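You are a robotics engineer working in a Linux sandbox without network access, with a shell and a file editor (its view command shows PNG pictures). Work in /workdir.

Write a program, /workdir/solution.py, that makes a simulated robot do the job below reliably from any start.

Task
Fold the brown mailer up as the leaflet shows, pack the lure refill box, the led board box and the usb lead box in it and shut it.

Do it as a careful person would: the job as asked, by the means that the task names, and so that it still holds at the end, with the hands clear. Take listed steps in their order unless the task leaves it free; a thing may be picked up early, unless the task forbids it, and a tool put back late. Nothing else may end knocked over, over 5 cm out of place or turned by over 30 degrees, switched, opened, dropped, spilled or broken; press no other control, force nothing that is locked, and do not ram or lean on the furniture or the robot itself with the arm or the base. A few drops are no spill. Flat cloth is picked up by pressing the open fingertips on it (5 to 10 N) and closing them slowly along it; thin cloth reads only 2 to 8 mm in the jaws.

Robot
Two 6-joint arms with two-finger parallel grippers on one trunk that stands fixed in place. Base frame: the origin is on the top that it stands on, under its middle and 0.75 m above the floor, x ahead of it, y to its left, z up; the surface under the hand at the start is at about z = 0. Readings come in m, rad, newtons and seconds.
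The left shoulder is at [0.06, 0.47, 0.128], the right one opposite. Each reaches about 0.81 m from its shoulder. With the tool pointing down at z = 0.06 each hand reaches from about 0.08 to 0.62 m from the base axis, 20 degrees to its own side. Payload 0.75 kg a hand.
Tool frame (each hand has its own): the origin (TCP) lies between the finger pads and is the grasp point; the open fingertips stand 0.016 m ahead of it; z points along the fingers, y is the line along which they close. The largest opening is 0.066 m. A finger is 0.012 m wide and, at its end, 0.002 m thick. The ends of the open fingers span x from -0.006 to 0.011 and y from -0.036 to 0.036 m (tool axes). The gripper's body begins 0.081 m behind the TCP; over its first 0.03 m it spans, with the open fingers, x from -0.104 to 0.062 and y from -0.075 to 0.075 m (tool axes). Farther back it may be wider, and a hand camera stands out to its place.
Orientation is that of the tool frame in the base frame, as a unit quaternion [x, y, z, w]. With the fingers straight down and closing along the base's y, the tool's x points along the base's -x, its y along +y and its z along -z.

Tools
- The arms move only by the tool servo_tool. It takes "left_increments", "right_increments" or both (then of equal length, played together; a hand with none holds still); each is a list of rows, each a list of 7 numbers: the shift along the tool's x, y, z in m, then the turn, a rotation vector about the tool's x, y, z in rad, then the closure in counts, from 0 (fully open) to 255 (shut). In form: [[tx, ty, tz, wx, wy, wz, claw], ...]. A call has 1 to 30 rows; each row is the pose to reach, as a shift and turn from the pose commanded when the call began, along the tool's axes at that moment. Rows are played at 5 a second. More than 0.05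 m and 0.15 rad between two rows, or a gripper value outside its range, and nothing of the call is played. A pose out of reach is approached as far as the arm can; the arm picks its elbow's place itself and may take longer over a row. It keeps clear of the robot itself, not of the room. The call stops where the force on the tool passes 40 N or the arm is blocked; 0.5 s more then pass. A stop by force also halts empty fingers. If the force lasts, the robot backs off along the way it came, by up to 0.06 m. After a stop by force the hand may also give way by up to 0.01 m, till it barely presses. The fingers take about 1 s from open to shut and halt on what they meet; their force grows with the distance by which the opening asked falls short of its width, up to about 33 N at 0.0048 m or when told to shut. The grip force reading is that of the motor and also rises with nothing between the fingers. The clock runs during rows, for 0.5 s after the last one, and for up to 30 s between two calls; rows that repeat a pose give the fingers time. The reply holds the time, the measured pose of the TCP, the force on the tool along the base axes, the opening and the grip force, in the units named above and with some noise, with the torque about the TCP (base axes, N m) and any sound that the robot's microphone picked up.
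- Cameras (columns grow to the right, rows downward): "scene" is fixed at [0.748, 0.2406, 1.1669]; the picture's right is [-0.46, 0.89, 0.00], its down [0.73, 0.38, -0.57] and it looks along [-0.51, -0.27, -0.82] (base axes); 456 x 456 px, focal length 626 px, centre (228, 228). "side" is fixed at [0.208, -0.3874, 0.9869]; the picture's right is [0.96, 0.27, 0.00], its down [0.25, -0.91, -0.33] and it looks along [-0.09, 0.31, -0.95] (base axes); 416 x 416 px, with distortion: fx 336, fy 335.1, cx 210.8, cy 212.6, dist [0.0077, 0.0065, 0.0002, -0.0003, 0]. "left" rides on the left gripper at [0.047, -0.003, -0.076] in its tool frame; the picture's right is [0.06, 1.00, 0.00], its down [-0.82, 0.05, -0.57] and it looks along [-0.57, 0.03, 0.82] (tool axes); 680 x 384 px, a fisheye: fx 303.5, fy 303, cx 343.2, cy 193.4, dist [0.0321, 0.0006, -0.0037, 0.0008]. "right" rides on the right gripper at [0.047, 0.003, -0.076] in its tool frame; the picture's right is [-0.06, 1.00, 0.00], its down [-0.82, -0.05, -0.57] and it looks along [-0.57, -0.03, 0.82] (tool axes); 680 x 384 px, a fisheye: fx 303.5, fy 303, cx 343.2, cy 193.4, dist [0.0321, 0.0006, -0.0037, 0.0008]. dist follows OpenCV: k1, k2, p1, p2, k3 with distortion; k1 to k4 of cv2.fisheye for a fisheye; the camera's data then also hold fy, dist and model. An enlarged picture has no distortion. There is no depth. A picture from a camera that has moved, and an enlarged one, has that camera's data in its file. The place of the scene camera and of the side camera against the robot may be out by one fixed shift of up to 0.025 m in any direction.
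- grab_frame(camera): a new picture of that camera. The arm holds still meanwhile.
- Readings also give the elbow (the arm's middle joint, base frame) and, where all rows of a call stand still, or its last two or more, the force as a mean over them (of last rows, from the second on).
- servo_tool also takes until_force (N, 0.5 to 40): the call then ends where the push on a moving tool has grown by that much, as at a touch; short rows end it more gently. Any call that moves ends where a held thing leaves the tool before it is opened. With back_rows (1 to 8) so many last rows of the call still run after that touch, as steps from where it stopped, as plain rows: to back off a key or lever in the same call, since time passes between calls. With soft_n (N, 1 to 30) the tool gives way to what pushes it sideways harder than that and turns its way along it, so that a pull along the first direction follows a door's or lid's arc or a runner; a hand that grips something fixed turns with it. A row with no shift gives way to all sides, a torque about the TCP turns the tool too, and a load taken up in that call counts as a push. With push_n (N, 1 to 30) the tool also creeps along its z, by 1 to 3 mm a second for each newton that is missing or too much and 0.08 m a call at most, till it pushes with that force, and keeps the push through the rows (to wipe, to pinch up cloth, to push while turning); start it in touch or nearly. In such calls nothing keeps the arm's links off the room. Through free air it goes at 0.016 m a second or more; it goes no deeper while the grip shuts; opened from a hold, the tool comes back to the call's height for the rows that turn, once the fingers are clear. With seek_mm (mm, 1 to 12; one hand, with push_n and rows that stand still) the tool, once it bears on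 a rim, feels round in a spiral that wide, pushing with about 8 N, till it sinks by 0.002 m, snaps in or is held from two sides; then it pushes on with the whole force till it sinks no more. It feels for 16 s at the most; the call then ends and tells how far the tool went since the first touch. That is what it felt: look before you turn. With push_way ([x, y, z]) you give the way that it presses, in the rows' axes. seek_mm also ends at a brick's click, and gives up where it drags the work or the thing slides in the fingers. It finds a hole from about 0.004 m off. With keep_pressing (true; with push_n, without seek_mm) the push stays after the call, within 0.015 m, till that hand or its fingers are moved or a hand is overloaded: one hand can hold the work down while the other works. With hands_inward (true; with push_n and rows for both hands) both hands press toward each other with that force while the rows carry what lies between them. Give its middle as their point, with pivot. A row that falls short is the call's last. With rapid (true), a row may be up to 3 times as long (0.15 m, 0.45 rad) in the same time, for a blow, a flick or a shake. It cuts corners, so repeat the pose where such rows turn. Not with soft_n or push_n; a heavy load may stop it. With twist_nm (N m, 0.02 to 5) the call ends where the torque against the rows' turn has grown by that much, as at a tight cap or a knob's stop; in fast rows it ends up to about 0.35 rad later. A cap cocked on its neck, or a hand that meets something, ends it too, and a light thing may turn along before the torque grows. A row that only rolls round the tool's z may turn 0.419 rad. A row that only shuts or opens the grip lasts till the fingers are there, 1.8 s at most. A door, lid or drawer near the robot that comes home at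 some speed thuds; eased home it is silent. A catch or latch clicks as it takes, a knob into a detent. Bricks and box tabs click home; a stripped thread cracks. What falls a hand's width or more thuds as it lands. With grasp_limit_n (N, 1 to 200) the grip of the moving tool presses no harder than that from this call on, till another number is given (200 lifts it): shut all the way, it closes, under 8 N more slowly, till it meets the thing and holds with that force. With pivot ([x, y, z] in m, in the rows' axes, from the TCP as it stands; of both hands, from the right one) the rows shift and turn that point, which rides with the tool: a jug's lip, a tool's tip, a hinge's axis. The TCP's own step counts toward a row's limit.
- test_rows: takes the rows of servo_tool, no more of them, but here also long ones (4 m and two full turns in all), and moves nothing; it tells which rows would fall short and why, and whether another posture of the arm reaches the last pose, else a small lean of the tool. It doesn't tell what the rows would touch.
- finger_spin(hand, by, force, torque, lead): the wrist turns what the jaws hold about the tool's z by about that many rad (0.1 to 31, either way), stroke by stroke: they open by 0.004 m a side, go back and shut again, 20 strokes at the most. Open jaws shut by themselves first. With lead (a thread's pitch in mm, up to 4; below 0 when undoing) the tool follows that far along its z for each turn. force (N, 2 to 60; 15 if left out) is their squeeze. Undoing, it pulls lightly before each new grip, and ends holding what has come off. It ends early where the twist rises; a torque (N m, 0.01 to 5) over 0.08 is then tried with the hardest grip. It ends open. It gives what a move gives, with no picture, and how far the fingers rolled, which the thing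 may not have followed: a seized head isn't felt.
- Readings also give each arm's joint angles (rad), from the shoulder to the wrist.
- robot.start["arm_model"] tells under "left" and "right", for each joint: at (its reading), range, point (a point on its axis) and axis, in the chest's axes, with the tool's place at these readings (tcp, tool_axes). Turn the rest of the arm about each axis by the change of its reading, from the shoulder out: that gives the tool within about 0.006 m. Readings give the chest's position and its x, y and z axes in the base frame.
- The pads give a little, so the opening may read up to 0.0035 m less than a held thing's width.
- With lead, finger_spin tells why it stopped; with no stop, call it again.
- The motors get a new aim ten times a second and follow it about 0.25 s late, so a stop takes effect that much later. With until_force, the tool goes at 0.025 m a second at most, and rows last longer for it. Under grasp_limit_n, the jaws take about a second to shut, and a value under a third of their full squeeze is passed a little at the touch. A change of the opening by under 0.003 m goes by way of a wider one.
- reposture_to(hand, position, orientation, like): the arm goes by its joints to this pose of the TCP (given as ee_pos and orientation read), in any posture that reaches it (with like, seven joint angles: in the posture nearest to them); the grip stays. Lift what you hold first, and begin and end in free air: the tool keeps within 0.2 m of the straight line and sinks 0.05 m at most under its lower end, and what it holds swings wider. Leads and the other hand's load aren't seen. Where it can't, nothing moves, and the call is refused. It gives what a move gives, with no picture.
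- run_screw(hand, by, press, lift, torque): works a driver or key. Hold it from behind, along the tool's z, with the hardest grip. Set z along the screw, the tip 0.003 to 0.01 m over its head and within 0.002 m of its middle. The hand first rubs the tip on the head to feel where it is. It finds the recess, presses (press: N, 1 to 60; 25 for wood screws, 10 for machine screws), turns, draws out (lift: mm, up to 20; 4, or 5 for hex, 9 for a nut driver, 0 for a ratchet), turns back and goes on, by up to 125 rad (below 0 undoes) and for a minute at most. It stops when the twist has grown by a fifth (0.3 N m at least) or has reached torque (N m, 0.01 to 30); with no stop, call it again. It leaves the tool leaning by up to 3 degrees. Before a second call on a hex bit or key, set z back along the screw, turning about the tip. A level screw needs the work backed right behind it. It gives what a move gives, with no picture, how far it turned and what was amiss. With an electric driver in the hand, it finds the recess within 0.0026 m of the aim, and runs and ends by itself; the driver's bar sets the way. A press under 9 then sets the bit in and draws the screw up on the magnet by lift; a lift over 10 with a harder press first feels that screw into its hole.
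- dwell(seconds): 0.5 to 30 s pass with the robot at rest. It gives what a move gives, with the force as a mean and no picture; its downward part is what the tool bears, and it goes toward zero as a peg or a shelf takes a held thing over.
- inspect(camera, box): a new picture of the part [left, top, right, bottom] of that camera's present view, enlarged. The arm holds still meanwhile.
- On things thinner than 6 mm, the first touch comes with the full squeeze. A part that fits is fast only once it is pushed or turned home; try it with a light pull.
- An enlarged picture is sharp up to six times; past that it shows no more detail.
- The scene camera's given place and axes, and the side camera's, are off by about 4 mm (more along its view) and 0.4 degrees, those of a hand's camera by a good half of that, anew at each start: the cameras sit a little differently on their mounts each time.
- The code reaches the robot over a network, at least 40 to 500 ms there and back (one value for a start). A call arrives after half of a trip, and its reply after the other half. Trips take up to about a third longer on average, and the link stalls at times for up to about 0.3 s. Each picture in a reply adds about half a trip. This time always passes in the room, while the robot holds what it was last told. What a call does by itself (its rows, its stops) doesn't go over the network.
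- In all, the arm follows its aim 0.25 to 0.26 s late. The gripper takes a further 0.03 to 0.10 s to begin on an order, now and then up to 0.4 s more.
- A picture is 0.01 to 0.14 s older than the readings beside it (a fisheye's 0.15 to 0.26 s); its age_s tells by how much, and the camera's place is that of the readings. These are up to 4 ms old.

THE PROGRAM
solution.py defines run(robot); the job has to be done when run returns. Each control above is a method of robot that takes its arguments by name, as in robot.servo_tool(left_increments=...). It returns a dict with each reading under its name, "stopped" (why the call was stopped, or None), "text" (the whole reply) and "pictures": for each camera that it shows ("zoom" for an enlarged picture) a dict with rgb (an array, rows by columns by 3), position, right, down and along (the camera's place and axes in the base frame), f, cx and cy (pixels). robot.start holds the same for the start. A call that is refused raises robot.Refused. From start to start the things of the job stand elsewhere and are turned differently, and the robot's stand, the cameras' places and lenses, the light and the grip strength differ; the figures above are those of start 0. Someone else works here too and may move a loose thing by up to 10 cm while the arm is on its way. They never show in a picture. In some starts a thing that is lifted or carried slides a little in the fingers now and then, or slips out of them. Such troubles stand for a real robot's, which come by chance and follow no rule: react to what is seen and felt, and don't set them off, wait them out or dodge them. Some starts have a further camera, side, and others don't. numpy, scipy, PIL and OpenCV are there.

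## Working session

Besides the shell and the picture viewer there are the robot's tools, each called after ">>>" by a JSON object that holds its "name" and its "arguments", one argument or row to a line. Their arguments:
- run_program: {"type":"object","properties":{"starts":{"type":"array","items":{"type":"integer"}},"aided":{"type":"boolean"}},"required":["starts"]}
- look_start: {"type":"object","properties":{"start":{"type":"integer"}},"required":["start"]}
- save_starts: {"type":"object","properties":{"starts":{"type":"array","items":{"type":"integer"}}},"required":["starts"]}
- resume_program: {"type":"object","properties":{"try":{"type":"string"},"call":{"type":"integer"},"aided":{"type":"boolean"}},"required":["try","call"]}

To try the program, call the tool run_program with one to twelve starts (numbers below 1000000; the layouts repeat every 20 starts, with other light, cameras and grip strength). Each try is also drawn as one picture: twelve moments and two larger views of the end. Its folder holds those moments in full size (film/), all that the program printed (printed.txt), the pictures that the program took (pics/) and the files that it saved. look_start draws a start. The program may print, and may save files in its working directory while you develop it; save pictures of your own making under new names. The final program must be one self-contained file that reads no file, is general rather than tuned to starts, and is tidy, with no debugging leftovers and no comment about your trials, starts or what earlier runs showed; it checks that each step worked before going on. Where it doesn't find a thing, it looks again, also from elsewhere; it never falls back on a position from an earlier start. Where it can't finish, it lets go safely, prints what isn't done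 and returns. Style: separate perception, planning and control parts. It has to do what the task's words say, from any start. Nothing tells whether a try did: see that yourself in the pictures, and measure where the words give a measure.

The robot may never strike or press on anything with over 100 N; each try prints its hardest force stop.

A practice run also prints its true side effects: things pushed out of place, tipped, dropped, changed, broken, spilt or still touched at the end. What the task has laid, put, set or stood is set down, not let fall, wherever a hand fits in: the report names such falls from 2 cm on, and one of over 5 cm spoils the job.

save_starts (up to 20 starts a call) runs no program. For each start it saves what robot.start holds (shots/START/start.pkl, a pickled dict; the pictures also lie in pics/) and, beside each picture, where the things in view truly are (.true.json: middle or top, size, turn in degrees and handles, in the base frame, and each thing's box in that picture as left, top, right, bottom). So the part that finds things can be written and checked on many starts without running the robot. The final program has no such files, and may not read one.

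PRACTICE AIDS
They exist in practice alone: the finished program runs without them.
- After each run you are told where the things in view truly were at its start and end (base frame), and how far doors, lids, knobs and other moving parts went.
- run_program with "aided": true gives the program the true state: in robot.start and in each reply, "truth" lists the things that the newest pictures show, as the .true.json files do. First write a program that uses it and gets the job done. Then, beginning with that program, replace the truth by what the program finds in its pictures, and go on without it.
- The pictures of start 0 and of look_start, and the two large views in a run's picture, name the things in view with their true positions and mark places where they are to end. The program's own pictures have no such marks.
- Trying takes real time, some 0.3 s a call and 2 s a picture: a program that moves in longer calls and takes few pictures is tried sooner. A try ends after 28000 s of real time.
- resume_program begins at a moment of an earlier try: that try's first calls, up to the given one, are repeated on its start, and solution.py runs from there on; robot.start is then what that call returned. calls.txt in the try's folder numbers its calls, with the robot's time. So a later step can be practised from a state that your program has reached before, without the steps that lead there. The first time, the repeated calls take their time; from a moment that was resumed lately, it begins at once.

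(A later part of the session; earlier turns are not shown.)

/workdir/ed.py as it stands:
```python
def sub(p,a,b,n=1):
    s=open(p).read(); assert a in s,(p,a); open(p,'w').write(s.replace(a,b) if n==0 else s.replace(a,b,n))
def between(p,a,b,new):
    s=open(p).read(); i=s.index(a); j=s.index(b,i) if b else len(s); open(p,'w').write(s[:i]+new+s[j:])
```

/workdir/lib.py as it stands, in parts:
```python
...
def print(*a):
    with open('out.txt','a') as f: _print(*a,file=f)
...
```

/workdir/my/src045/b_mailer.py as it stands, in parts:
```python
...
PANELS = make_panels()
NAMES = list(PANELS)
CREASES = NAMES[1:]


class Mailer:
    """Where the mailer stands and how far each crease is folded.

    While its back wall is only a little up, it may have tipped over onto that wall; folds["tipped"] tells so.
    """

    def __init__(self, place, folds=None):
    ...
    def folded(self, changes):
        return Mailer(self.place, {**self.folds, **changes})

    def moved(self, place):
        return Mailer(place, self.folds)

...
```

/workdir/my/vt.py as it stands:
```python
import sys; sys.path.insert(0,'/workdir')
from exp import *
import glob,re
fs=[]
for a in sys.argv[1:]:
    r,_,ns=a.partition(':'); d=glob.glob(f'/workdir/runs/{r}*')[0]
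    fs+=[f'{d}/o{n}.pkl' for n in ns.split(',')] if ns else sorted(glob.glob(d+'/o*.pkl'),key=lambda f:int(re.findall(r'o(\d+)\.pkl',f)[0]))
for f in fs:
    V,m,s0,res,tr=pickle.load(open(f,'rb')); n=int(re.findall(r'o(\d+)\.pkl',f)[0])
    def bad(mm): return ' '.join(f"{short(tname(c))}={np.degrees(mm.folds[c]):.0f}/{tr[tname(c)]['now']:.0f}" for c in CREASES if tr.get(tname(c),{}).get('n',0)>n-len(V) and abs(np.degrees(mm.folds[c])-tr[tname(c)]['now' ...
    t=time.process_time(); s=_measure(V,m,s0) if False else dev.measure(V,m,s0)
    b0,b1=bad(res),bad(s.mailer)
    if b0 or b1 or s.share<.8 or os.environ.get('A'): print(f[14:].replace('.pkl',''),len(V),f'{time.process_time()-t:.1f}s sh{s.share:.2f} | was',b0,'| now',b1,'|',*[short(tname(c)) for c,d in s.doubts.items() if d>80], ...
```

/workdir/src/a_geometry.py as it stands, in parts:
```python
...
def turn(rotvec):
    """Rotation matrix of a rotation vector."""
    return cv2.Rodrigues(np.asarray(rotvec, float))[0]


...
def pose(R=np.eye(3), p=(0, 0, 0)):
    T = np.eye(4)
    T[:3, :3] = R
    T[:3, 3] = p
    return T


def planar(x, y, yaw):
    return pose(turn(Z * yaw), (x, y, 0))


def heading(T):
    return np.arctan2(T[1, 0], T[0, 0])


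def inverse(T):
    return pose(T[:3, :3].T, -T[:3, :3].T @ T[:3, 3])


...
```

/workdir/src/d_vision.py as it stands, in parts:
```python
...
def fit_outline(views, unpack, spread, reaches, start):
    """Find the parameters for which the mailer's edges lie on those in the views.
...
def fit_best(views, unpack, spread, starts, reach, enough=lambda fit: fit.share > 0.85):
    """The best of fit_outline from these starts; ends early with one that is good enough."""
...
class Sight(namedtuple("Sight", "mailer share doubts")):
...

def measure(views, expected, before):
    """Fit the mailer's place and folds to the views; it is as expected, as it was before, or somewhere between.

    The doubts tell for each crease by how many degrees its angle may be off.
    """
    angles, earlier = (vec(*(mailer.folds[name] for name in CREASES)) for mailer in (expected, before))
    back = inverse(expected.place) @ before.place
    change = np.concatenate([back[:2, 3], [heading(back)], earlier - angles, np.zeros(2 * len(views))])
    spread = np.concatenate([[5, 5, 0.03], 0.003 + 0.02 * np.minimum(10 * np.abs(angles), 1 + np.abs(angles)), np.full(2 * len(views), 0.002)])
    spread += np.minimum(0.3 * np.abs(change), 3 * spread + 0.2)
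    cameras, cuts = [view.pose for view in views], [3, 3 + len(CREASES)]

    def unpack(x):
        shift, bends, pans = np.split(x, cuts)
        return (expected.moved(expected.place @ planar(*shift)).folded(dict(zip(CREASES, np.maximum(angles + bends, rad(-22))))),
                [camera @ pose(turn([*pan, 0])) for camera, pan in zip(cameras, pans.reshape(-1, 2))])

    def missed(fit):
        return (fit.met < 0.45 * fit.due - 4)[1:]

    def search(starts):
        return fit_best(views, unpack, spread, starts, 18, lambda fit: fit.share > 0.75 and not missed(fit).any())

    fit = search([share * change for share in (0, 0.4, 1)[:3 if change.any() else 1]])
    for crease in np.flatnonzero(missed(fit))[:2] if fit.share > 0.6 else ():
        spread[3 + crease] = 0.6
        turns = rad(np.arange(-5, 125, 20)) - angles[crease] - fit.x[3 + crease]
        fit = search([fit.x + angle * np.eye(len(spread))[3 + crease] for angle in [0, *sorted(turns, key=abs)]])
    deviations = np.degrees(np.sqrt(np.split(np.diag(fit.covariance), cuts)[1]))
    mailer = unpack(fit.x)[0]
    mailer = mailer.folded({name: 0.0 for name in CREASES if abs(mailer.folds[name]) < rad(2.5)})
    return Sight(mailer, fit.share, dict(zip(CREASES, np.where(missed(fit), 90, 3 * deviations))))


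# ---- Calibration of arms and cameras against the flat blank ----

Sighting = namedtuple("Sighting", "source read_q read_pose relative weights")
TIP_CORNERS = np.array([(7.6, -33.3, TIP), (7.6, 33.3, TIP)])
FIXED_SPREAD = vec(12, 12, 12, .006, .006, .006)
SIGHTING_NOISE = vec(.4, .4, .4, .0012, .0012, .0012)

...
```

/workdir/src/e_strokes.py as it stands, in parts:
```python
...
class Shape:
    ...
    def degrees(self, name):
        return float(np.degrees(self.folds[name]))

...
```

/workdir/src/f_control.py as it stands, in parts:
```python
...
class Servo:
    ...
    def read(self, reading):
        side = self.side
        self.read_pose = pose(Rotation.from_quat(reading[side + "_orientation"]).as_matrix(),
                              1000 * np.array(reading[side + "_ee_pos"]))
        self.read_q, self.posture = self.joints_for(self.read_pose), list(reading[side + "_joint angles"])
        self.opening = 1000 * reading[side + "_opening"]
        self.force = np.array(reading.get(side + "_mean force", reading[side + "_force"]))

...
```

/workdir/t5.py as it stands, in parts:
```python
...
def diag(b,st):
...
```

```bash
cd /workdir; cp -r src my/src048; cat > my/p1.py <<'EOF'
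import sys; sys.path.insert(0,'/workdir')
from ed import *
print(open('/workdir/ed.py').read())
EOF
python3 my/p1.py; sed -n 330,660p src/e_strokes.py
```

```text
def sub(p,a,b,n=1):
    s=open(p).read(); assert a in s,(p,a); open(p,'w').write(s.replace(a,b) if n==0 else s.replace(a,b,n))
def between(p,a,b,new):
    s=open(p).read(); i=s.index(a); j=s.index(b,i) if b else len(s); open(p,'w').write(s[:i]+new+s[j:])

    def tips(pushed, gap=0.0):
        return turned(pushed), pushed.behind(names, turned(pushed), *spot(pushed), gap=gap)

    def add(leg, pushed, gap=0.0, back=0.0):
        R, tip = tips(pushed, gap)
        force = push * ramp(pushed.degrees(crease), angle - 30, angle) * pushed.way(name, Z)
        strokes.add(leg, pushed, R, tip - back * R[..., 2], 0, force=force, touching=not gap)

    if lifted:
        slip_under(strokes, shape, *tips(lifted), 24 * outward + 28 * Y)
        add("near", lifted)
    else:
        add("hover", shape, 9, 35)
        add("near", shape, 9)
    for pushed in way[1:]:
        add("fold", pushed)
    for pushed in way[-2::-1]:
        if pushed.folds[crease] > after.folds[crease]:
            add("back", pushed)
    add("back", after, 12)
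    add("leave", after, 14, 35)
    return strokes


def rolls(shape, s, lifted=None):
    """Raise a side wall and roll its inner wall in: one finger pushes the inner wall round, the other backs the outer.

    The push comes close to the inner wall's root, so that the top strip's crease gives first and the strip caps the ears.
    """
    outer, top, inner, ears = ("outer", s), ("top", s), ("inner", s), [("front ear", s), ("back ear", s)]
    first = lifted or shape
    start, bent = first.degrees(outer), first.degrees(top) + first.degrees(inner)
    ways = combinations(along=(-24, -12, 0, 12, 24), aside=(-30, -20, -10, 0, 10, 20, 30), flip=(-1, 1))
    strokes = Strokes([outer, top, inner, *ears], ways, np.abs(ways.aside) / 50 + np.abs(ways.along) / 100)

    def tips(raised, rolled, lean, reach, gap=0.0):
        strip = np.interp(rolled, (bent, max(bent + 1, 102)), (first.degrees(top), 90))
        now = shape.but({outer: raised, top: strip, inner: rolled - strip, **dict.fromkeys(ears if raised > 80 else (), 90)})
        R = leaning(s * X, lean, ways.aside, ways.flip)
        tip, outward = now.behind([inner], R, reach, ways.along, gap=gap), now.way(inner, s * X)
        return now, R, tip + scaled(np.maximum(tip_extent(R, Z) + 4 - tip[:, 2], 0) / max(outward[2], 0.3), outward)

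    def add(leg, raised, rolled, lean, reach, opening=None, gap=0.0, back=0.0):
        now, R, tip = tips(raised, rolled, lean, reach, gap)
        if opening is None:
            opening = min((OUTER_X + 2.5 - np.median(s * tip[:, 0])) / np.cos(rad(lean)), OPEN)
        strokes.add(leg, now, R, tip - back * R[..., 2], opening, -ways.flip, touching=not gap)
        return now, R

    reach = np.interp(start + bent, (35, 70), (42, 34))
    if lifted:
        slip_under(strokes, shape, *tips(start, bent, 46, reach)[1:], 32 * s * X)
        add("near", start, bent, 46, reach, 0)
    else:
        add("hover", start, bent, 46, reach, 0, gap=4, back=30)
        add("near", start, bent, 46, reach, 0, gap=4)
    for raised, opening in zip(np.linspace(start, 90, 6)[1:], (0, 0, 15, 40, 55)):
        add("raise", raised, bent + 6, 48 - raised / 12, 40 - raised / 5.5, opening)
    for rolled, opening in zip(np.linspace(bent + 6, max(bent + 12, 98), 4)[1:], (55, 50, None)):
        add("fold", 90, rolled, 42 - rolled / 12, 24, opening)
    add("fold", 90, 112, 24, 28)
    add("finish", 90, 130, 15, 36)
    add("finish", 90, 146, 7, 45)
    done = add("finish", 90, 159, 0, 51)[0].but({top: 90, inner: 90})
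    middle = done.at(outer, 14, ways.along, (TOP_X - INNER_X) / -2)

    def clamp(leg, lean, opening, shift=NO_FORCE, **more):
        strokes.add(leg, done, leaning(s * X, lean, ways.aside, ways.flip), middle + shift, opening, **more)

    for leg, lean, push in (("clamp", 0, 0), ("latch", 3, 0), ("latch", -10, 10), ("latch", -3, 4)):
        clamp(leg, lean, 10, force=-push * Z, squeeze=10)
    clamp("ease", 0, 15)
    clamp("open", 0, 30)
    clamp("open", 0, OPEN, 14 * s * X + 12 * Z)
    clamp("leave", 0, OPEN, 14 * s * X + 69 * Z)
    return strokes


def presses(shape, xs, ys, push=16.0, leans=(0, 16, 32, 46), turns=range(0, 360, 45), level=CARD, opening=0, leg="grip"):
    """Hold the mailer by pressing the fingertips on card that lies flat, or on top of a side wall."""
    ways = combinations(x=xs, y=ys, azimuth=range(0, 360, 30), lean=leans, roll=(0, 180) if opening else turns)
    ways = ways[(ways.lean > 0) | (ways.azimuth == 0) | bool(opening)]
    strokes = Strokes([(part, s) for part in ("outer", "top", "inner") for s in SIDES] * (level > CARD), ways, ways.lean / 80)
    R = pointing(ways.azimuth, ways.lean, ways.roll)
    tip = np.column_stack([ways.x, ways.y, level + tip_extent(R, Z)])
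    strokes.add("hover", shape, R, tip + 12 * Z - 25 * R[..., 2], opening)
    strokes.add("near", shape, R, tip + 5 * Z, opening)
    strokes.add("set", shape, R, tip, opening, force=-push / 5 * Z)
    strokes.add(leg, shape, R, tip, opening, force=-push * Z)
    strokes.add("leave", shape, R, tip + 5 * Z, opening)
    strokes.add("leave", shape, R, tip + 12 * Z - 25 * R[..., 2], opening)
    return strokes


def backstops(shape):
    """Keep the mailer from sliding back by standing both open fingertips against its back wall."""
    ways = combinations(x=(-30, 0, 30), lean=(44, 50, 56), flip=(-1, 1))
    strokes = Strokes(["back"], ways, np.abs(ways.x) / 100)
    R = leaning(X, 0, -ways.lean, ways.flip)
    tips = shape.at("back", 45, ways.x, -CARD / 2) + scaled(tip_extent(R, Y), Y)
    for leg, gap, back in (("hover", 10, 30), ("near", 6, 0), ("grip", -1.5, 0), ("leave", 10, 30)):
        strokes.add(leg, shape, R, tips + gap * Y - back * R[..., 2], OPEN)
    return strokes


def clasps(shape, name, angle, reach, y, asides, wait):
    """Fold a flap onto its panel: one finger pushes it round, the other goes behind the panel, and the jaws close on both.

    y tells where the fingertips are in the flat blank. The hand leans from the side toward the blank's end by one of the asides.
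    """
    s, parent = name[1], PANELS[name].parent
    start, rest = shape.degrees(name), settled(angle)
    ways = combinations(aside=asides, swing=(0, 14, 28), flip=(-1, 1))
    strokes = Strokes([name, parent], ways, np.abs(ways.aside - np.mean(asides)) / 80 + ways.swing / 60, wait=wait)

    def add(leg, folded, gap=0.0, back=0.0):
        now, out = shape.but({name: folded}), np.interp(folded, (0, 120, 160), (112, 96, 88))
        R = shape.way(parent, leaning(s * X, out + ways.swing * ramp(folded, 90, 0), -s * np.sign(y) * ways.aside, ways.flip))
        tip = now.behind([name], R, reach, -s * y, gap=gap) if folded < 125 else now.at(name, reach, -s * y, -CARD / 2)
        height = reach * np.sin(rad(folded)) + CARD
        opening = min(ramp(folded, 25, 60) * (height + 24 * ramp(folded, 140, 100) + gap), OPEN)
        strokes.add(leg, now, R, tip - back * R[..., 2], opening, -ways.flip, squeeze=1.5 * (folded > 125), touching=not gap)

    add("hover", start, 9, 40)
    add("near", start, 9)
    for folded in (15, 30, 45, 60, 80, 100, 120, 140):
        if folded > start + 5:
            add("fold", folded)
    add("fold", angle)
    for folded in (140, 120):
        add("back", folded)
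    add("back", rest, 8)
    add("leave", rest, 10, 40)
    return strokes


def lid_angle(shape):
    """How far the lid has come down from upright, in degrees."""
    return shape.degrees("back") + shape.degrees("lid") - 90


def closes(shape, extra):
    """Bring the lid down by its tuck flap, with one fingertip leading the flap in behind the front wall.

    The other fingertip then takes over on the lid and presses it home.
    """
    ways = combinations(along=(-30, 0, 30), aside=(-30, -15, 0, 15, 30), flip=(-1, 1))
    strokes = Strokes(["tuck", "lid", "front"], ways, np.abs(ways.aside) / 50 + np.abs(ways.along) / 100, wait=20)
    first, bent = lid_angle(shape), shape.degrees("tuck")

    def add(leg, name, lid, tuck, lean, push=0.0, gap=0.0):
        now = shape.but({"lid": lid + 90 - shape.degrees("back"), "tuck": tuck})
        R, normal = leaning(-Y, lean, ways.aside, ways.flip), now.way(name, Z)
        reach, finger = (36, ways.flip) if name == "tuck" else (62, -ways.flip)
        tip = now.at(name, reach, ways.along, -CARD / 2) - scaled(6 * np.abs(normal @ R)[:, 0], normal)
        strokes.add(leg, now, R, tip + gap * Z, 60, finger, push * normal)

    if first < TUCKED:
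        add("hover", "tuck", first, bent, 0, gap=45)
        add("near", "tuck", first, bent, 0, gap=9)
        for lid, tuck, lean in ((first + 10, bent + 20, 0), (25, 90, 0), (38, 106 + extra, 5), (50, 116 + extra, 12),
                                (60, 119 + extra, 20), (67, 115 + extra, 24)):
            add("fold", "tuck", max(lid, min(first + 8, 52)), max(tuck, bent + 20), lean, 4)
        add("fold", "lid", 68, 104, 10, 2)
    else:
        add("hover", "lid", first, bent, -8, gap=35)
        add("near", "lid", first, bent, -8, gap=6)
    for lid, lean, push in ((76, 0, 4), (84, -8, 6), (91, -8, 9 + extra / 2)):
        if lid > first:
            add("fold", "lid", lid, 92, lean, push)
    add("open", "lid", 90, 90, -8, gap=4)
    add("leave", "lid", 90, 90, -8, gap=50)
    return strokes


GRASPS = combinations(aside=range(14, 39, 3), flip=(-1, 1))


def picks(parcel, grasps):
    """Lift a small box by its long sides; laid out in that box's frame."""
    strokes = Strokes([], grasps, np.abs(grasps.aside - 20) / 20 + (grasps.flip < 0), grip=(15, 15))
    R, tips = leaning(X, 0, grasps.aside, grasps.flip), 5 * Z
    for leg, back, ahead in (("hover", 85, 32), ("near", 28, 0), ("set", 0, 0)):
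        strokes.add(leg, None, R, tips + R @ vec(ahead, 0, -back), OPEN)
    for leg, back in (("grip", 0), ("leave", 85)):
        strokes.add(leg, None, R, tips - back * R[..., 2], parcel.size[0], squeeze=OPEN)
    return strokes


def stows(shape, parcel, level, grasps):
    """Set a small box down in the middle of the mailer, which is filled up to a level. The lid may give way a little."""
    strokes = Strokes([], grasps, np.zeros(len(grasps)))
    R, tips = leaning(X, 0, grasps.aside, grasps.flip), vec(0, 6, level + 5)
    shape, above = shape.but({"lid": 83 - shape.degrees("back")}), WALL + 28 - level
    for leg, height in (("hover", above), ("near", 10), ("set", -1.5)):
        strokes.add(leg, shape, R, tips + height * Z, parcel.size[0], squeeze=OPEN)
    for leg, height in (("open", 0), ("leave", above)):
        strokes.add(leg, shape, R, tips + height * Z, OPEN)
    return strokes


# ---- Which arm plays which stroke, and where the mailer has to stand for it ----

class Choice(namedtuple("Choice", "cost side strokes index joints")):
    def keys(self, place, *legs):
        return self.strokes.keys(self.index, place, *legs)


Plan = namedtuple("Plan", "cost work hold")


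def comfort(q):
    """The cost of playing each row of postures; infinite where the arm cannot."""
    room = joint_room(q).min(-1)
    smooth = np.abs(np.diff(q, axis=-2)).max((-1, -2), initial=0) < 1.3
    cramped = ramp(q[..., 2].max(-1), 2.2, 2.6)
    return np.where((room > 0) & smooth, 2 * ramp(room, 0.45, 0) ** 2 + ramp(q[..., 4].min(-1), 0.8, 0.2) + 1.5 * cramped, np.inf)


class Step:
    """The strokes that would do one step, and the holds of which the other hand has to take one."""

    def __init__(self, strokes, holds=None, sides=tuple(SHOULDERS)):
        self.strokes, self.holds, self.sides = strokes, holds, sides
        self.held = len(list(itertools.takewhile(lambda phase: phase.leg != "finish", strokes.phases)))
        self.swept = strokes.swept()
        first = strokes.phases[0].shape.frames
        moves = [any(np.abs(phase.shape.frames[name] - first[name]).max() > 0.01 for phase in strokes.phases) for name in NAMES]
        self.moving = self.swept[0][np.array(moves if any(moves) else strokes.touches)[self.swept[1]] & (self.swept[0][:, 2] > 0)]
        if holds and any(phase.leg == "rock" for phase in holds.phases):
            points = holds.shape_after("rock").cloud[0]
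            self.moving = np.vstack([self.moving, points[points[:, 2] > 0]])
        while_held = strokes.swept(self.held)
        self.hold_clears = functools.cache(lambda index: holds.above_table[index] and holds.clears(index, while_held))

    def pairings(self):
        """The holding hand's phases, each with those of the working hand that go with it."""
        legs = [phase.leg for phase in self.strokes.phases[:self.held]]
        meanwhile = {"rock": ("hover", "near"), "down": ("near",)}
        last = self.holds.holding[0]
        return [(last, np.array(legs) != "")] + [(i, np.isin(legs, meanwhile[phase.leg]))
                                                 for i, phase in enumerate(self.holds.phases[:last]) if phase.leg in meanwhile]

    @staticmethod
    def playable(strokes, chain, place):
        indices = np.flatnonzero(strokes.above_table)
        q = chain.joints(place @ strokes.tools[indices])
        costs = comfort(q) + strokes.costs[indices]
        for i in np.argsort(costs)[:np.isfinite(costs).sum()]:
            yield Choice(costs[i], chain.side, strokes, indices[i], q[i])

    def room_left(self, room, places):
        """How far the moving card stays from the fixed things, and the fingertips from the table's rim."""
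        tips = self.strokes.tools[0] @ vec(0, 0, TIP, 1)
        spots = np.vstack([PANELS["floor"].outline, tips[tips[:, 2] < 12, :2]])
        return np.minimum(room.card_gap(places, self.moving), room.support(places, spots) + 20)

    def choose(self, chains, room, place, margin=0):
        """The best stroke and arm for it with the mailer at this place, and a hold that keeps out of its way."""
        def free(choice):
            return room.arm_gap(chains[choice.side], choice.joints, choice.strokes.openings, coarse=True).min() > 10 + margin

        if self.room_left(room, place[None])[0] < -3:
            return None
        options = heapq.merge(*(self.playable(self.strokes, chains[side], place) for side in self.sides), key=lambda c: c.cost)
        grips, best = {}, None
        for work in itertools.islice((c for c in options if self.strokes.sound(c.index) and free(c)), 10):
            if self.holds is None:
                return Plan(work.cost, work, None)
            if best and work.cost > best.work.cost + 0.3:
                break
            other = OTHER[work.side]
            if other not in grips:
                grips[other] = (c for c in self.playable(self.holds, chains[other], place) if self.hold_clears(c.index) and free(c))
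            grips[other], holds = itertools.tee(grips[other])
            body = Body(chains[work.side], work.joints[:self.held], self.strokes.openings[:self.held])
            for hold in itertools.islice(holds, 120):
                if best and work.cost + hold.cost > best.cost:
                    break
                if all(body.gaps(Body(chains[other], hold.joints[[i]], self.holds.openings[i]))[meanwhile].min() > 26 + margin
                       for i, meanwhile in self.pairings):
                    best = Plan(work.cost + hold.cost, work, hold)
        return best

    def promise(self, chains, places):
        """For many places at once, about what the step would cost there if only the arms' reach counted."""
        def least(strokes, good, phases):
            if strokes is None:
                return dict.fromkeys(chains, 0)
            order = np.random.default_rng(0).permutation(np.flatnonzero(strokes.above_table))
            picked = list(itertools.islice(filter(good, order), 30))
            tools = strokes.tools[picked][:, phases]
            return {side: np.concatenate([
                (comfort(chain.joints(part[:, None, None] @ tools)[..., None, :]).max(-1) + strokes.costs[picked]).min(-1, initial=np.inf)
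                for part in np.array_split(places, len(places) // 200 + 1)]) for side, chain in chains.items()}

        last = max(i for i, phase in enumerate(self.strokes.phases) if phase.leg in ("fold", "finish", "set"))
        works, holds = least(self.strokes, self.strokes.sound, [1, (1 + last) // 2, last]), least(self.holds, self.hold_clears, [2])
        return np.min([works[side] + holds[OTHER[side]] for side in self.sides], 0)


class Shoving(Step):
    """A step that pushes the flat blank some way toward its lid, where it must not run into board or leaflet."""

    def room_left(self, room, places):
        ahead = EDGES.point[(EDGES.outward[:, 1] > 0.3) & ~EDGES.crease][::3] + (SHOVE + 5) * Y
        gaps = room.things_gap(ahead @ np.swapaxes(places[:, :3, :3], 1, 2) + places[:, None, :3, 3])
        return np.minimum(super().room_left(room, places), gaps.min(1) + 6)


class Stowing(Step):
    """A step for the arm that has to fetch a box first, for which it needs room beside the mailer."""

    def __init__(self, strokes, side, source):
        super().__init__(strokes, sides=[side])
        self.source = source

    def room_left(self, room, places):
        spots = (np.linalg.inv(places) @ self.source)[:, :2, 3]
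        needed = np.where(self.swept[0][::5, 2] > WALL + 10, 150, 75)
        return (cdist(spots, self.swept[0][::5, :2]) - needed).min(1)
```

```bash
cd /workdir; cat > my/p1.py <<'EOF'
import sys; sys.path.insert(0,'/workdir')
from ed import *
between('src/d_vision.py','def measure(views','# ---- Calibration of arms','''def measure(views, expected, before):
    """Fit the mailer's place and folds to the views; it is as expected, as it was before, or somewhere between.

    A crease whose panels are not met is tried at other angles. The doubts tell by how many degrees each may be off.
    """
    angles, earlier = (vec(*(mailer.folds[name] for name in CREASES)) for mailer in (expected, before))
    back = inverse(expected.place) @ before.place
    change = np.concatenate([back[:2, 3], [heading(back)], earlier - angles, np.zeros(2 * len(views))])
    swung = CARRIES[1:, 1:].T @ np.abs(earlier - angles) > 0.3
    loose = 0.003 + 0.02 * np.minimum(10 * np.abs(angles), 1 + np.abs(angles)) + 0.03 * swung
    spread = np.concatenate([[5, 5, 0.03], loose, np.full(2 * len(views), 0.002)])
    spread += np.minimum(0.3 * np.abs(change), 3 * spread + 0.2)
    cameras, cuts = [view.pose for view in views], [3, 3 + len(CREASES)]

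    def unpack(x):
        shift, bends, pans = np.split(x, cuts)
        return (expected.moved(expected.place @ planar(*shift)).folded(dict(zip(CREASES, np.maximum(angles + bends, -0.9)))),
                [camera @ pose(turn([*pan, 0])) for camera, pan in zip(cameras, pans.reshape(-1, 2))])

    def missed(fit):
        return (fit.met < 0.45 * fit.due - 4)[1:]

    def tried_elsewhere(fit, crease):
        carried, axis = CARRIES[1 + crease], np.eye(len(spread))[3 + crease]
        now = angles[crease] + fit.x[3 + crease]
        turns = rad(np.arange(-42, 43, 7)) if carried.sum() > 3 else rad(np.arange(-35, 130, 15)) - now
        trials = [fit_outline(views, lambda y: unpack(fit.x + y * axis), np.ones(1), (14, 7, 3), vec(angle)) for angle in turns]
        best = max(trials, key=lambda trial: (trial.met - 0.3 * trial.due) @ carried)
        wider = np.maximum(spread, 0.5 * axis)
        found = fit_outline(views, unpack, wider, (9, 5, 3, 2.5), fit.x + best.x * axis)
        shown = found.met @ carried > max(0.5 * found.due @ carried, fit.met @ carried + 4)
        return (found, wider) if shown and found.merit > fit.merit + 3 else (fit, spread)

    starts = [share * change for share in (0, 0.4, 1)[:3 if change.any() else 1]]
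    fit = fit_best(views, unpack, spread, starts, 18, lambda fit: fit.share > 0.75 and not missed(fit).any())
    for crease, carried in enumerate(CARRIES[1:] if fit.share > 0.4 else ()):
        if missed(fit)[crease] or fit.met @ carried < 0.5 * fit.due @ carried - 8:
            fit, spread = tried_elsewhere(fit, crease)
    deviations = np.degrees(np.sqrt(np.split(np.diag(fit.covariance), cuts)[1]))
    mailer, cameras = unpack(fit.x)
    for view, camera in zip(views, cameras):
        view.pose = camera
    mailer = mailer.folded({name: 0.0 for name in CREASES if abs(mailer.folds[name]) < rad(2.5)})
    return Sight(mailer, fit.share, dict(zip(CREASES, np.where(missed(fit), 90, 3 * deviations))))


''')
sub('src/b_mailer.py','CREASES = NAMES[1:]\n','''CREASES = NAMES[1:]


def lineage(name):
    return [name] + lineage(PANELS[name].parent) if name else []


CARRIES = np.array([[name in lineage(other) for other in NAMES] for name in NAMES], float)
''')
EOF
python3 my/p1.py; A=1 timeout 280 python3 my/vt.py 048_start8:104,108,121,132,145,177,210,229 043_start8:203,208,224,311,354,370
```

```text
048_start8/o104 3 1.9s sh0.92 | was LBE=22/-24 RBE=56/-22 | now  |
048_start8/o108 2 1.9s sh0.81 | was LBE=21/-24 RBE=55/-22 | now  |
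048_start8/o121 3 2.0s sh0.84 | was LBE=78/-24 RBE=38/-22 | now RWT=-5/0 |
048_start8/o132 5 5.1s sh0.87 | was LBE=98/-24 RBE=107/-22 | now  |
048_start8/o145 3 1.2s sh0.87 | was RBE=97/-22 | now LFE=35/2 |
048_start8/o177 1 0.8s sh0.53 | was RBE=99/-22 | now RBE=99/-22 | RBE
048_start8/o210 3 3.0s sh0.74 | was BW=87/72 LBE=91/-31 LWT=61/80 LIW=121/99 | now LWT=61/80 LIW=120/99 |
048_start8/o229 8 7.8s sh0.80 | was BW=88/72 LBE=91/-31 LWT=58/80 RBE=34/-21 | now LWT=58/80 |
043_start8/o203 3 0.2s sh0.82 | was LFE=104/2 RBE=0/-16 | now LFE=108/2 RBE=0/-16 |
043_start8/o208 3 1.4s sh0.89 | was  | now  |
043_start8/o224 3 2.6s sh0.73 | was LFE=84/16 | now LFE=0/16 | LBE RBE
043_start8/o311 3 1.2s sh0.85 | was  | now  |
043_start8/o354 3 3.7s sh0.81 | was FW=77/88 BW=80/72 RBE=94/87 RLW=24/70 ROW=-13/52 RWT=83/30 RIW=39/61 | now RWT=56/30 RIW=72/61 |
043_start8/o370 7 6.9s sh0.85 | was RLW=-21/70 RWT=41/30 | now RWT=41/30 RIW=50/61 |
```

```bash
cd /workdir; ls runs | tail -12; cat runs/045_start8/solution.py 2>/dev/null | head -60; W=150 ./lg 045 8 | head -90; cat src/f_control.py
```

```text
042_start4
042_start8
043_start4
043_start8
044_start4
044_start8
045_start4
045_start8
046_start8
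047_start4
048_start4
048_start8
import sys; sys.path.insert(0,'/workdir')
from exp import *
def look(b,c,name,tag):
    b.robot.grab_frame(camera=c.side); t=b.robot.truth; a=b.arms[c.side]; f=c.strokes.ways.flip[c.index]
    T=inverse(b.mailer.place)@a.tool; o=PANELS[name].outward; h=PANELS[name].hinge
    A,B=(apply(T,finger_end(a.opening,s*f))-h for s in(-1,1)); w=t[tname(name)]
    log(f"   {tag:8s} wall {w['now']:5.1f}{'?'*(w['n']!=b.robot.n)} op {a.opening:.1f} A {A@o:5.1f} {A[2]+1.5:4.1f} B {B@o:5.1f} {B[2]+1.5:4.1f} F",(b.mailer.place[:3,:3].T@a.force).round(0),'g',b.robot.moved.get(c.side+'_gripper_force'))
def trial(b,name,places,tilt,G1,G2,P,angles,first=2):
    log('TRIAL',name,tilt,G1,G2,P,angles)
    pan=PANELS[name]
    mv,(_,c,_)=b.prepare([Move((name,),name,lambda sh:Step(scissors(sh,name,places,52,Pry(tilt,G1,3,G2,P))))])
    if not b.hover(c): return
    b.take(c); look(b,c,name,'grip')
    k=c.keys(b.mailer.place,'grip')[0]; f=c.strokes.ways.flip[c.index]
    piv=apply(k.tool,finger_end(k.opening,-f)); ax=b.mailer.place[:3,:3]@pan.axis
    key=lambda a:k._replace(tool=pose(p=2.3*np.sin(rad(a))*Z)@about(piv,ax,rad(a))@k.tool)
    if first:
        b.driver.follow(c.side,[key(first)],9,hold=0); look(b,c,name,f'{first}')
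    for a in angles:
        b.driver.follow(c.side,[key(a)],9,hold=0,grasp_limit_n=G2); look(b,c,name,f'{a}')
    b.driver.follow(c.side,[key(0)._replace(opening=OPEN,squeeze=0,force=k.force/3),key(0)._replace(tool=pose(p=20*Z)@k.tool,opening=OPEN,squeeze=0,force=NO_FORCE)],9)
    b.check([c.side],name)
@guarded
def run(robot):
    b=begin(robot,cls=Dev); b.loud=set(); b.survey(); b.robot.until=300
    F=(-62,-30,30,62)
    for tilt,G1,G2,P,an,first in [(3,4,4,15,(4,6,8,10,12),2),(3,6,6,15,(7,9,11,13),2),(3,7.5,12,15,(5,10,13),2),(3,7.5,12,23,(5,10,13),2),
        (3,7.5,20,23,(5,10,13),2),(3,7.5,9,23,(8,11,14,17,20,26),2)]:
        trial(b,'front',F,tilt,G1,G2,P,an,first)
    trial(b,('wing',-1),(185,),3,7.5,9,18,(8,14,20,30),2)
TRIAL front 3 4 4 15 (4, 6, 8, 10, 12)
 plan ('front',) 0.12 R:alo=62,asi=0,fli=1 1s
  [5] glance sh1.00 mv [-1.7  0.2 -0. ]
   grip     wall   0.0 op 65.8 A  -6.8  1.8 B  58.9 -0.7 F [-6. -8. 21.] g 3.2
   2        wall   0.8 op 65.4 A -10.6  2.1 B  54.8  0.5 F [-8. -6. 12.] g 1.2
   4        wall   3.0 op 65.3 A -11.5  2.0 B  53.8  2.7 F [-7. -6. 13.] g 2.1
   6        wall   4.8 op 65.3 A -11.8  2.1 B  53.4  4.8 F [-3. -5. 14.] g 0.9
   8        wall   7.0 op 65.1 A -11.8  2.1 B  53.1  7.1 F [-7. -6. 14.] g 2.9
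   10       wall   8.7 op 64.6 A -11.7  2.2 B  52.6  9.1 F [-6. -6. 12.] g 3.0
   12       wall  10.5 op 64.5 A -11.8  2.1 B  52.1 11.0 F [-5. -6. 14.] g 2.7
  [24] glance sh0.95 mv [ 0.4 13.1 -0.6] FW~0
TRIAL front 3 6 6 15 (7, 9, 11, 13)
 plan ('front',) 0.14 R:alo=62,asi=0,fli=1 0s
  [26] glance sh1.00 mv [0.1 0.2 0. ]
   grip     wall   0.0 op 65.1 A  -7.1  1.7 B  57.9 -0.9 F [-10.  -7.  24.] g 7.2
   2        wall   0.9 op 64.2 A  -9.6  2.2 B  54.6  0.4 F [-6. -6. 12.] g 4.4
   7        wall   5.8 op 63.9 A -11.6  2.2 B  52.2  5.9 F [-6. -6. 11.] g 6.4
   9        wall   7.7 op 63.9 A -11.7  2.0 B  52.0  7.8 F [-2. -6. 12.] g 6.4
   11       wall   9.4 op 63.7 A -12.0  2.1 B  51.2  9.7 F [-5. -7. 12.] g 5.9
   13       wall   0.1 op 63.6 A -12.1  2.2 B  50.8 12.0 F [-2. -6. 11.] g 5.6
  [43] glance sh0.98 mv [ 0.6 14.7 -0.7] FW~0
TRIAL front 3 7.5 12 15 (5, 10, 13)
 plan ('front',) 0.0 R:alo=30,asi=0,fli=1 0s
  [45] glance sh0.98 mv [ 0.3 -0.2 -0.1]
   grip     wall   0.0 op 60.9 A  -6.3  1.6 B  54.5 -0.9 F [-4. -7. 19.] g 6.4
   2        wall   1.1 op 60.7 A -11.0  1.9 B  49.7  0.5 F [-10.  -6.  10.] g 5.5
   5        wall   3.9 op 60.6 A -11.2  1.8 B  49.4  3.6 F [-9. -6.  7.] g 10.2
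   10       wall   8.5 op 60.6 A -11.7  2.1 B  48.6  8.5 F [-11.  -5.   9.] g 9.9
   13       wall  11.4 op 60.3 A -12.2  2.4 B  47.4 11.8 F [-9. -5.  9.] g 10.2
  [60] glance sh0.94 mv [ 0.6 17.9 -1.4] FW~0
TRIAL front 3 7.5 12 23 (5, 10, 13)
 plan ('front',) 0.0 R:alo=30,asi=0,fli=1 0s
  [62] glance sh0.97 mv [ 1.3  0.2 -0. ]
   grip     wall   0.0 op 61.4 A  -6.1  1.4 B  55.2 -1.1 F [-11.  -9.  30.] g 5.8
   2        wall   0.8 op 60.6 A  -7.9  1.8 B  52.6  0.4 F [-9. -7. 14.] g 9.0
   5        wall   3.4 op 60.6 A  -8.3  1.8 B  52.3  3.2 F [-11.  -9.  15.] g 9.5
   10       wall   8.0 op 60.6 A  -8.5  1.9 B  51.8  8.0 F [-11.  -9.  14.] g 9.5
   13       wall  10.9 op 60.6 A  -8.8  1.9 B  51.1 11.0 F [-11.  -9.  13.] g 10.3
  [77] glance sh0.97 mv [-1.1 16.4 -1.6] FW~0
TRIAL front 3 7.5 20 23 (5, 10, 13)
 plan ('front',) 0.0 R:alo=-30,asi=0,fli=1 0s
  [79] glance sh0.95 mv [ 0.7 -0.  -0.2]
   grip     wall   0.0 op 64.9 A  -9.4  1.6 B  55.5 -1.1 F [-11.  -9.  29.] g 5.7
   2        wall   0.9 op 64.5 A -10.2  1.7 B  54.3  0.1 F [-11.  -9.  13.] g 4.6
   5        wall   4.1 op 57.5 A  -7.4  2.3 B  50.1  3.9 F [-10. -10.  14.] g 13.7
   10       wall   8.6 op 57.5 A  -7.7  2.4 B  49.4  8.5 F [-6. -9. 14.] g 14.2
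   13       wall  11.4 op 57.2 A  -9.7  2.8 B  46.8 11.8 F [-8. -7. 13.] g 12.4
  [94] glance sh0.95 mv [-0.5 16.9 -0.2] FW~0
TRIAL front 3 7.5 9 23 (8, 11, 14, 17, 20, 26)
 plan ('front',) 0.0 R:alo=-30,asi=0,fli=1 0s
  [96] glance sh0.97 mv [ 0.5  0.1 -0.1]
   grip     wall   0.0 op 64.9 A  -9.9  1.3 B  54.9 -1.3 F [-10.  -9.  28.] g 6.3
   2        wall   0.9 op 64.7 A -10.8  1.8 B  53.9  0.2 F [-10.  -8.  14.] g 5.5
   8        wall   7.0 op 64.1 A -12.0  2.1 B  51.9  7.1 F [-11.  -7.  14.] g 8.8
   11       wall   9.9 op 64.1 A -12.2  1.7 B  51.4  9.6 F [-7. -8. 14.] g 8.6
   14       wall  12.2 op 64.2 A -13.4  2.0 B  49.9 12.6 F [-7. -8. 11.] g 7.4
   17       wall  15.3 op 63.4 A -13.2  2.0 B  48.7 15.6 F [-3. -8. 16.] g 7.0
   20       wall  18.1 op 63.6 A -13.2  1.8 B  48.2 18.5 F [-0. -8. 23.] g 6.7
   26       wall  23.9 op 63.2 A -13.5  2.0 B  45.6 24.3 F [12. -9. 25.] g 5.5
  [117] glance sh0.79 mv [ 0.9 13.8 -0.3] BAD FW=0/8 LFE=6/0 RFE=8/0 FW~1
TRIAL ('wing', -1) 3 7.5 9 18 (8, 14, 20, 30)
 slide L:x=-40,y=20,azi=0,lea=0,rol=120 [ 290.5  -59.1 -114.2] -> [ 230.5  220.9 -114.2] 15
  [120] glance sh0.79 mv [ 0.1  1.  -0.1] BAD FW=0/8 LFE=6/0
  [127] glance sh0.93 mv [72.4 42.3 -3.2] BAD LFE=5/0 RFE=7/0 FW~1
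 plan (('wing', -1),) 0.57 L:alo=185,asi=-16,fli=1 3s
  [129] glance sh1.00 mv [-1.6  0.9 -0. ] BAD LFE=5/0
   grip     wall   0.1 op 65.3 A -14.9  3.4 B  50.3  0.8 F [-4. 14. 23.] g 7.2
   2        wall   1.4 op 65.0 A -16.2  3.2 B  48.8  1.8 F [-6.  0. 18.] g 6.9
   8        wall   8.7 op 64.6 A -16.0  3.1 B  48.3  8.3 F [-7. -4. 19.] g 6.0
   14       wall  15.9 op 64.3 A -16.6  3.6 B  46.6 15.3 F [-9. -3. 18.] g 8.4
   20       wall  22.4 op 63.6 A -16.5  3.9 B  44.7 21.0 F [-8. -1. 18.] g 6.5
   30       wall  34.2 op 62.2 A -17.1  3.9 B  39.0 30.7 F [-11.  -7.  21.] g 7.1
  [146] glance sh0.95 mv [10.6 -2.1 -0.3] BAD LFE=5/0 LLW~2


# ======================================================================================
# Control
# ======================================================================================

class Slipped(Trouble):
    """What a hand carried has left it."""


Row = namedtuple("Row", "q opening force squeeze", defaults=(NO_FORCE, 0.0))


class Servo:
    """One soft arm: turns wanted joint angles into commands that allow for sag, friction and a push."""

    FRICTION = vec(4, 14, 8.5, 4, 4.5, 4.5) * 1e-3
    STIFFNESS = vec(100, 265, 227, 30, 37, 20) * 1e3
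    SAG = vec(0, 42, 28, 40, 30, 0) * 1e-6

    def __init__(self, side, reading):
        self.side, self.chain = side, Chain(side)
        self.read(reading)
        self.command = pose(np.diag([-1.0, 1, -1]), self.read_pose[:3, 3])
        self.bias, self.slack, self.friction = np.zeros(6), np.zeros(6), self.FRICTION.copy()
        self.aim, self.grip, self.push, self.squeeze = self.read_q, OPEN, NO_FORCE, 0.0
        self.asked, self.loaded, self.boldness, self.adrift = OPEN, False, 1.0, False

    def read(self, reading):
        side = self.side
        self.read_pose = pose(Rotation.from_quat(reading[side + "_orientation"]).as_matrix(),
                              1000 * np.array(reading[side + "_ee_pos"]))
        self.read_q, self.posture = self.joints_for(self.read_pose), list(reading[side + "_joint angles"])
        self.opening = 1000 * reading[side + "_opening"]
        self.force = np.array(reading.get(side + "_mean force", reading[side + "_force"]))

    def joints_for(self, read_pose):
        return solve_joints(inverse(self.chain.nominal) @ read_pose)

    @property
    def q(self):
        return self.read_q + self.chain.zeros

    @property
    def tool(self):
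        return self.chain.tool(self.q)

    @property
    def wanted(self):
        """The true joint angles that the last row asked for."""
        return self.aim + self.chain.zeros

    @property
    def row(self):
        return Row(self.wanted, self.grip, self.push, self.squeeze)

    def halt(self):
        """Take note that the robot has dropped the command for the pose at that moment, from which the arm may have sunk since."""
        self.adrift |= np.linalg.norm(difference(self.command, self.read_pose)[:3]) > 2.5
        self.command, self.aim, self.push = self.read_pose, self.read_q, NO_FORCE
        self.take_up_slack()

    def fall_short(self):
        """Take note that the robot has put a command of its own in place of the last, which can only be guessed."""
        self.command = self.chain.nominal @ links(self.read_q + self.droop(self.read_q)[0])[0]
        self.aim, self.push, self.adrift = self.read_q, NO_FORCE, True

    def droop(self, q, force=NO_FORCE):
        """How far the command must lead the joints to carry the hand, and how far to push with this force."""
        T, elbow, wrist, hinges = links(q)
        origins = np.array([0 * elbow, 0 * elbow, elbow, wrist, wrist, wrist])
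        weight = np.cross(hinges, apply(T, -120 * Z) - origins)[:, 2]
        return self.SAG * weight + self.bias, np.cross(hinges, apply(T, TIP * Z) - origins) @ force / self.STIFFNESS

    def commands(self, rows, rapid=False):
        """The rows with the pose to command for each; rows are repeated where one step would be too long.

        A joint's friction opposes its motion or, while it stands, any change of the push.
        """
        out, before, pushed, last = [], self.aim if self.push.any() else self.read_q, self.push, self.command
        for row in rows:
            q = row.q - self.chain.zeros
            sag, strain = self.droop(q, self.boldness * row.force)
            self.slack = np.clip(self.slack + (q - before + 0.4 * self.droop(q, row.force - pushed)[1]) / 0.0015, -1, 1)
            T = self.chain.nominal @ links(q + sag + strain + self.friction * self.slack)[0]
            step = difference(last, T)
            count = int(max(np.linalg.norm(step[:3]) / 47, np.linalg.norm(step[3:]) / 0.143) / (3 if rapid else 1)) + 1
            out += [(row, nudged(last, step * (i + 1) / count)) for i in range(count)]
            before, pushed, last = q, row.force, T
        return out

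    def closure(self, row):
        """The gripper's count for a row. Small changes are left out, as the jaws would open to make them."""
        asked = 0 if self.loaded else float(np.clip(row.opening - row.squeeze, 0, OPEN))
        if abs(asked - self.asked) > 3.5 or asked in (0, OPEN):
            self.asked = asked
        return 255 * (1 - self.asked / OPEN)

    def lead(self):
        return wrap(self.joints_for(self.command) - self.read_q) - self.droop(self.read_q)[0]

    def learn(self, q_before):
        """After a move through free air, bring sag and friction nearer to what the joints did."""
        miss = (self.lead() - self.friction * self.slack) * (np.abs(self.slack) > 0.99)
        miss = np.clip(miss, -0.01, 0.01) * (np.abs(self.read_q - q_before) > 0.002)
        self.bias += 0.35 * miss
        self.friction = np.clip(self.friction + 0.2 * miss * self.slack, 0.5 * self.FRICTION, 1.6 * self.FRICTION)
        self.take_up_slack()

    def take_up_slack(self):
        self.slack = np.clip(self.lead() / self.friction, -1, 1)


class Driver:
    """Plays paths on the robot and keeps its latest readings."""

    def __init__(self, robot):
        self.robot = robot
        self.arms = {side: Servo(side, robot.start) for side in SHOULDERS}
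        self.heard = ""

    def note(self, reply):
        for arm in self.arms.values():
            arm.read(reply)
        return reply

    def play(self, side, rows, free=False, **options):
        """Play the rows; tells whether the arm got through all of them."""
        arm = self.arms[side]
        commands = arm.commands(rows, options.get("rapid"))
        for part in np.array_split(np.arange(len(commands)), -(-len(commands) // 30)):
            (chunk, poses), q_before = zip(*(commands[i] for i in part)), arm.read_q
            steps = [inverse(arm.command) @ T for T in poses]
            increments = [[*(T[:3, 3] / 1000).tolist(), *rotvec(T).tolist(), arm.closure(row)] for T, row in zip(steps, chunk)]
            reply = self.note(self.robot.servo_tool(**{side + "_increments": increments}, **options))
            self.heard += reply["text"]
            arm.command, arm.aim = poses[-1], chunk[-1].q - arm.chain.zeros
            arm.grip, arm.push, arm.squeeze = chunk[-1][1:]
            other_row, parted = self.arms[OTHER[side]].row, re.search(r"row (\d+).*left the tool", reply["text"])
            for pressing in self.arms.values():
                if re.search(pressing.side + " hand.*passed its limit", reply["text"]):
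                    pressing.boldness = max(0.7 * pressing.boldness, 0.4)
            cut_short = reply["stopped"] or "out of reach" in reply["text"]
            if reply["stopped"]:
                for halted in self.arms.values():
                    halted.halt()
            elif cut_short:
                arm.fall_short()
            if arm.loaded and (parted or arm.opening < 25):
                arm.loaded = False
                raise Slipped(f"a box has slipped out of the {side} hand")
            if parted:
                # Card that merely shifts between the fingers ends a call too.
                rest = [row for row, _ in commands[part[0] + int(parted[1]):]]
                if other_row.force.any():
                    self.play(OTHER[side], [other_row])
                return not rest or self.play(side, rest, **options)
            if cut_short:
                return False
        if free and not arm.adrift:
            arm.learn(q_before)
        return True

    def anchor(self, side):
        """In free air, give an arm whose command is only guessed that command as an absolute pose."""
        arm = self.arms[side]
        with contextlib.suppress(self.robot.Refused):
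            self.note(self.robot.reposture_to(hand=side, position=(arm.command[:3, 3] / 1000).tolist(), like=arm.posture,
                                              orientation=Rotation.from_matrix(arm.command[:3, :3]).as_quat().tolist()))
            arm.adrift = False
            arm.take_up_slack()

    def swing(self, side, waypoints, opening):
        """Move through free air, straight in joint space from waypoint to waypoint; an empty hand hurries between them."""
        arm, path = self.arms[side], []
        if arm.adrift:
            self.anchor(side)
        for ends in zip([arm.wanted, *waypoints], waypoints):
            leg = joint_path(ends, 40, 0.13)[1:]
            path += [q for i, q in enumerate(leg) if arm.loaded or i % 2 == 0 or i >= len(leg) - 2]
        rows = [Row(q, now) for q, now in zip(path, openings_along(path, arm.grip, opening))]
        return self.play(side, rows, free=True, rapid=not arm.loaded)

    def follow(self, side, keys, stride=12.0, hold=0, **options):
        """Move the tool in straight lines through the keys."""
        arm = self.arms[side]
        keys = dense([Key(arm.chain.tool(arm.wanted), arm.grip, arm.push, arm.squeeze), *keys], stride, 0.1)[1:]
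        rows = [Row(arm.chain.joints(key.tool), *key[1:]) for key in keys]
        return self.play(side, rows + rows[-1:] * hold, **options)
```

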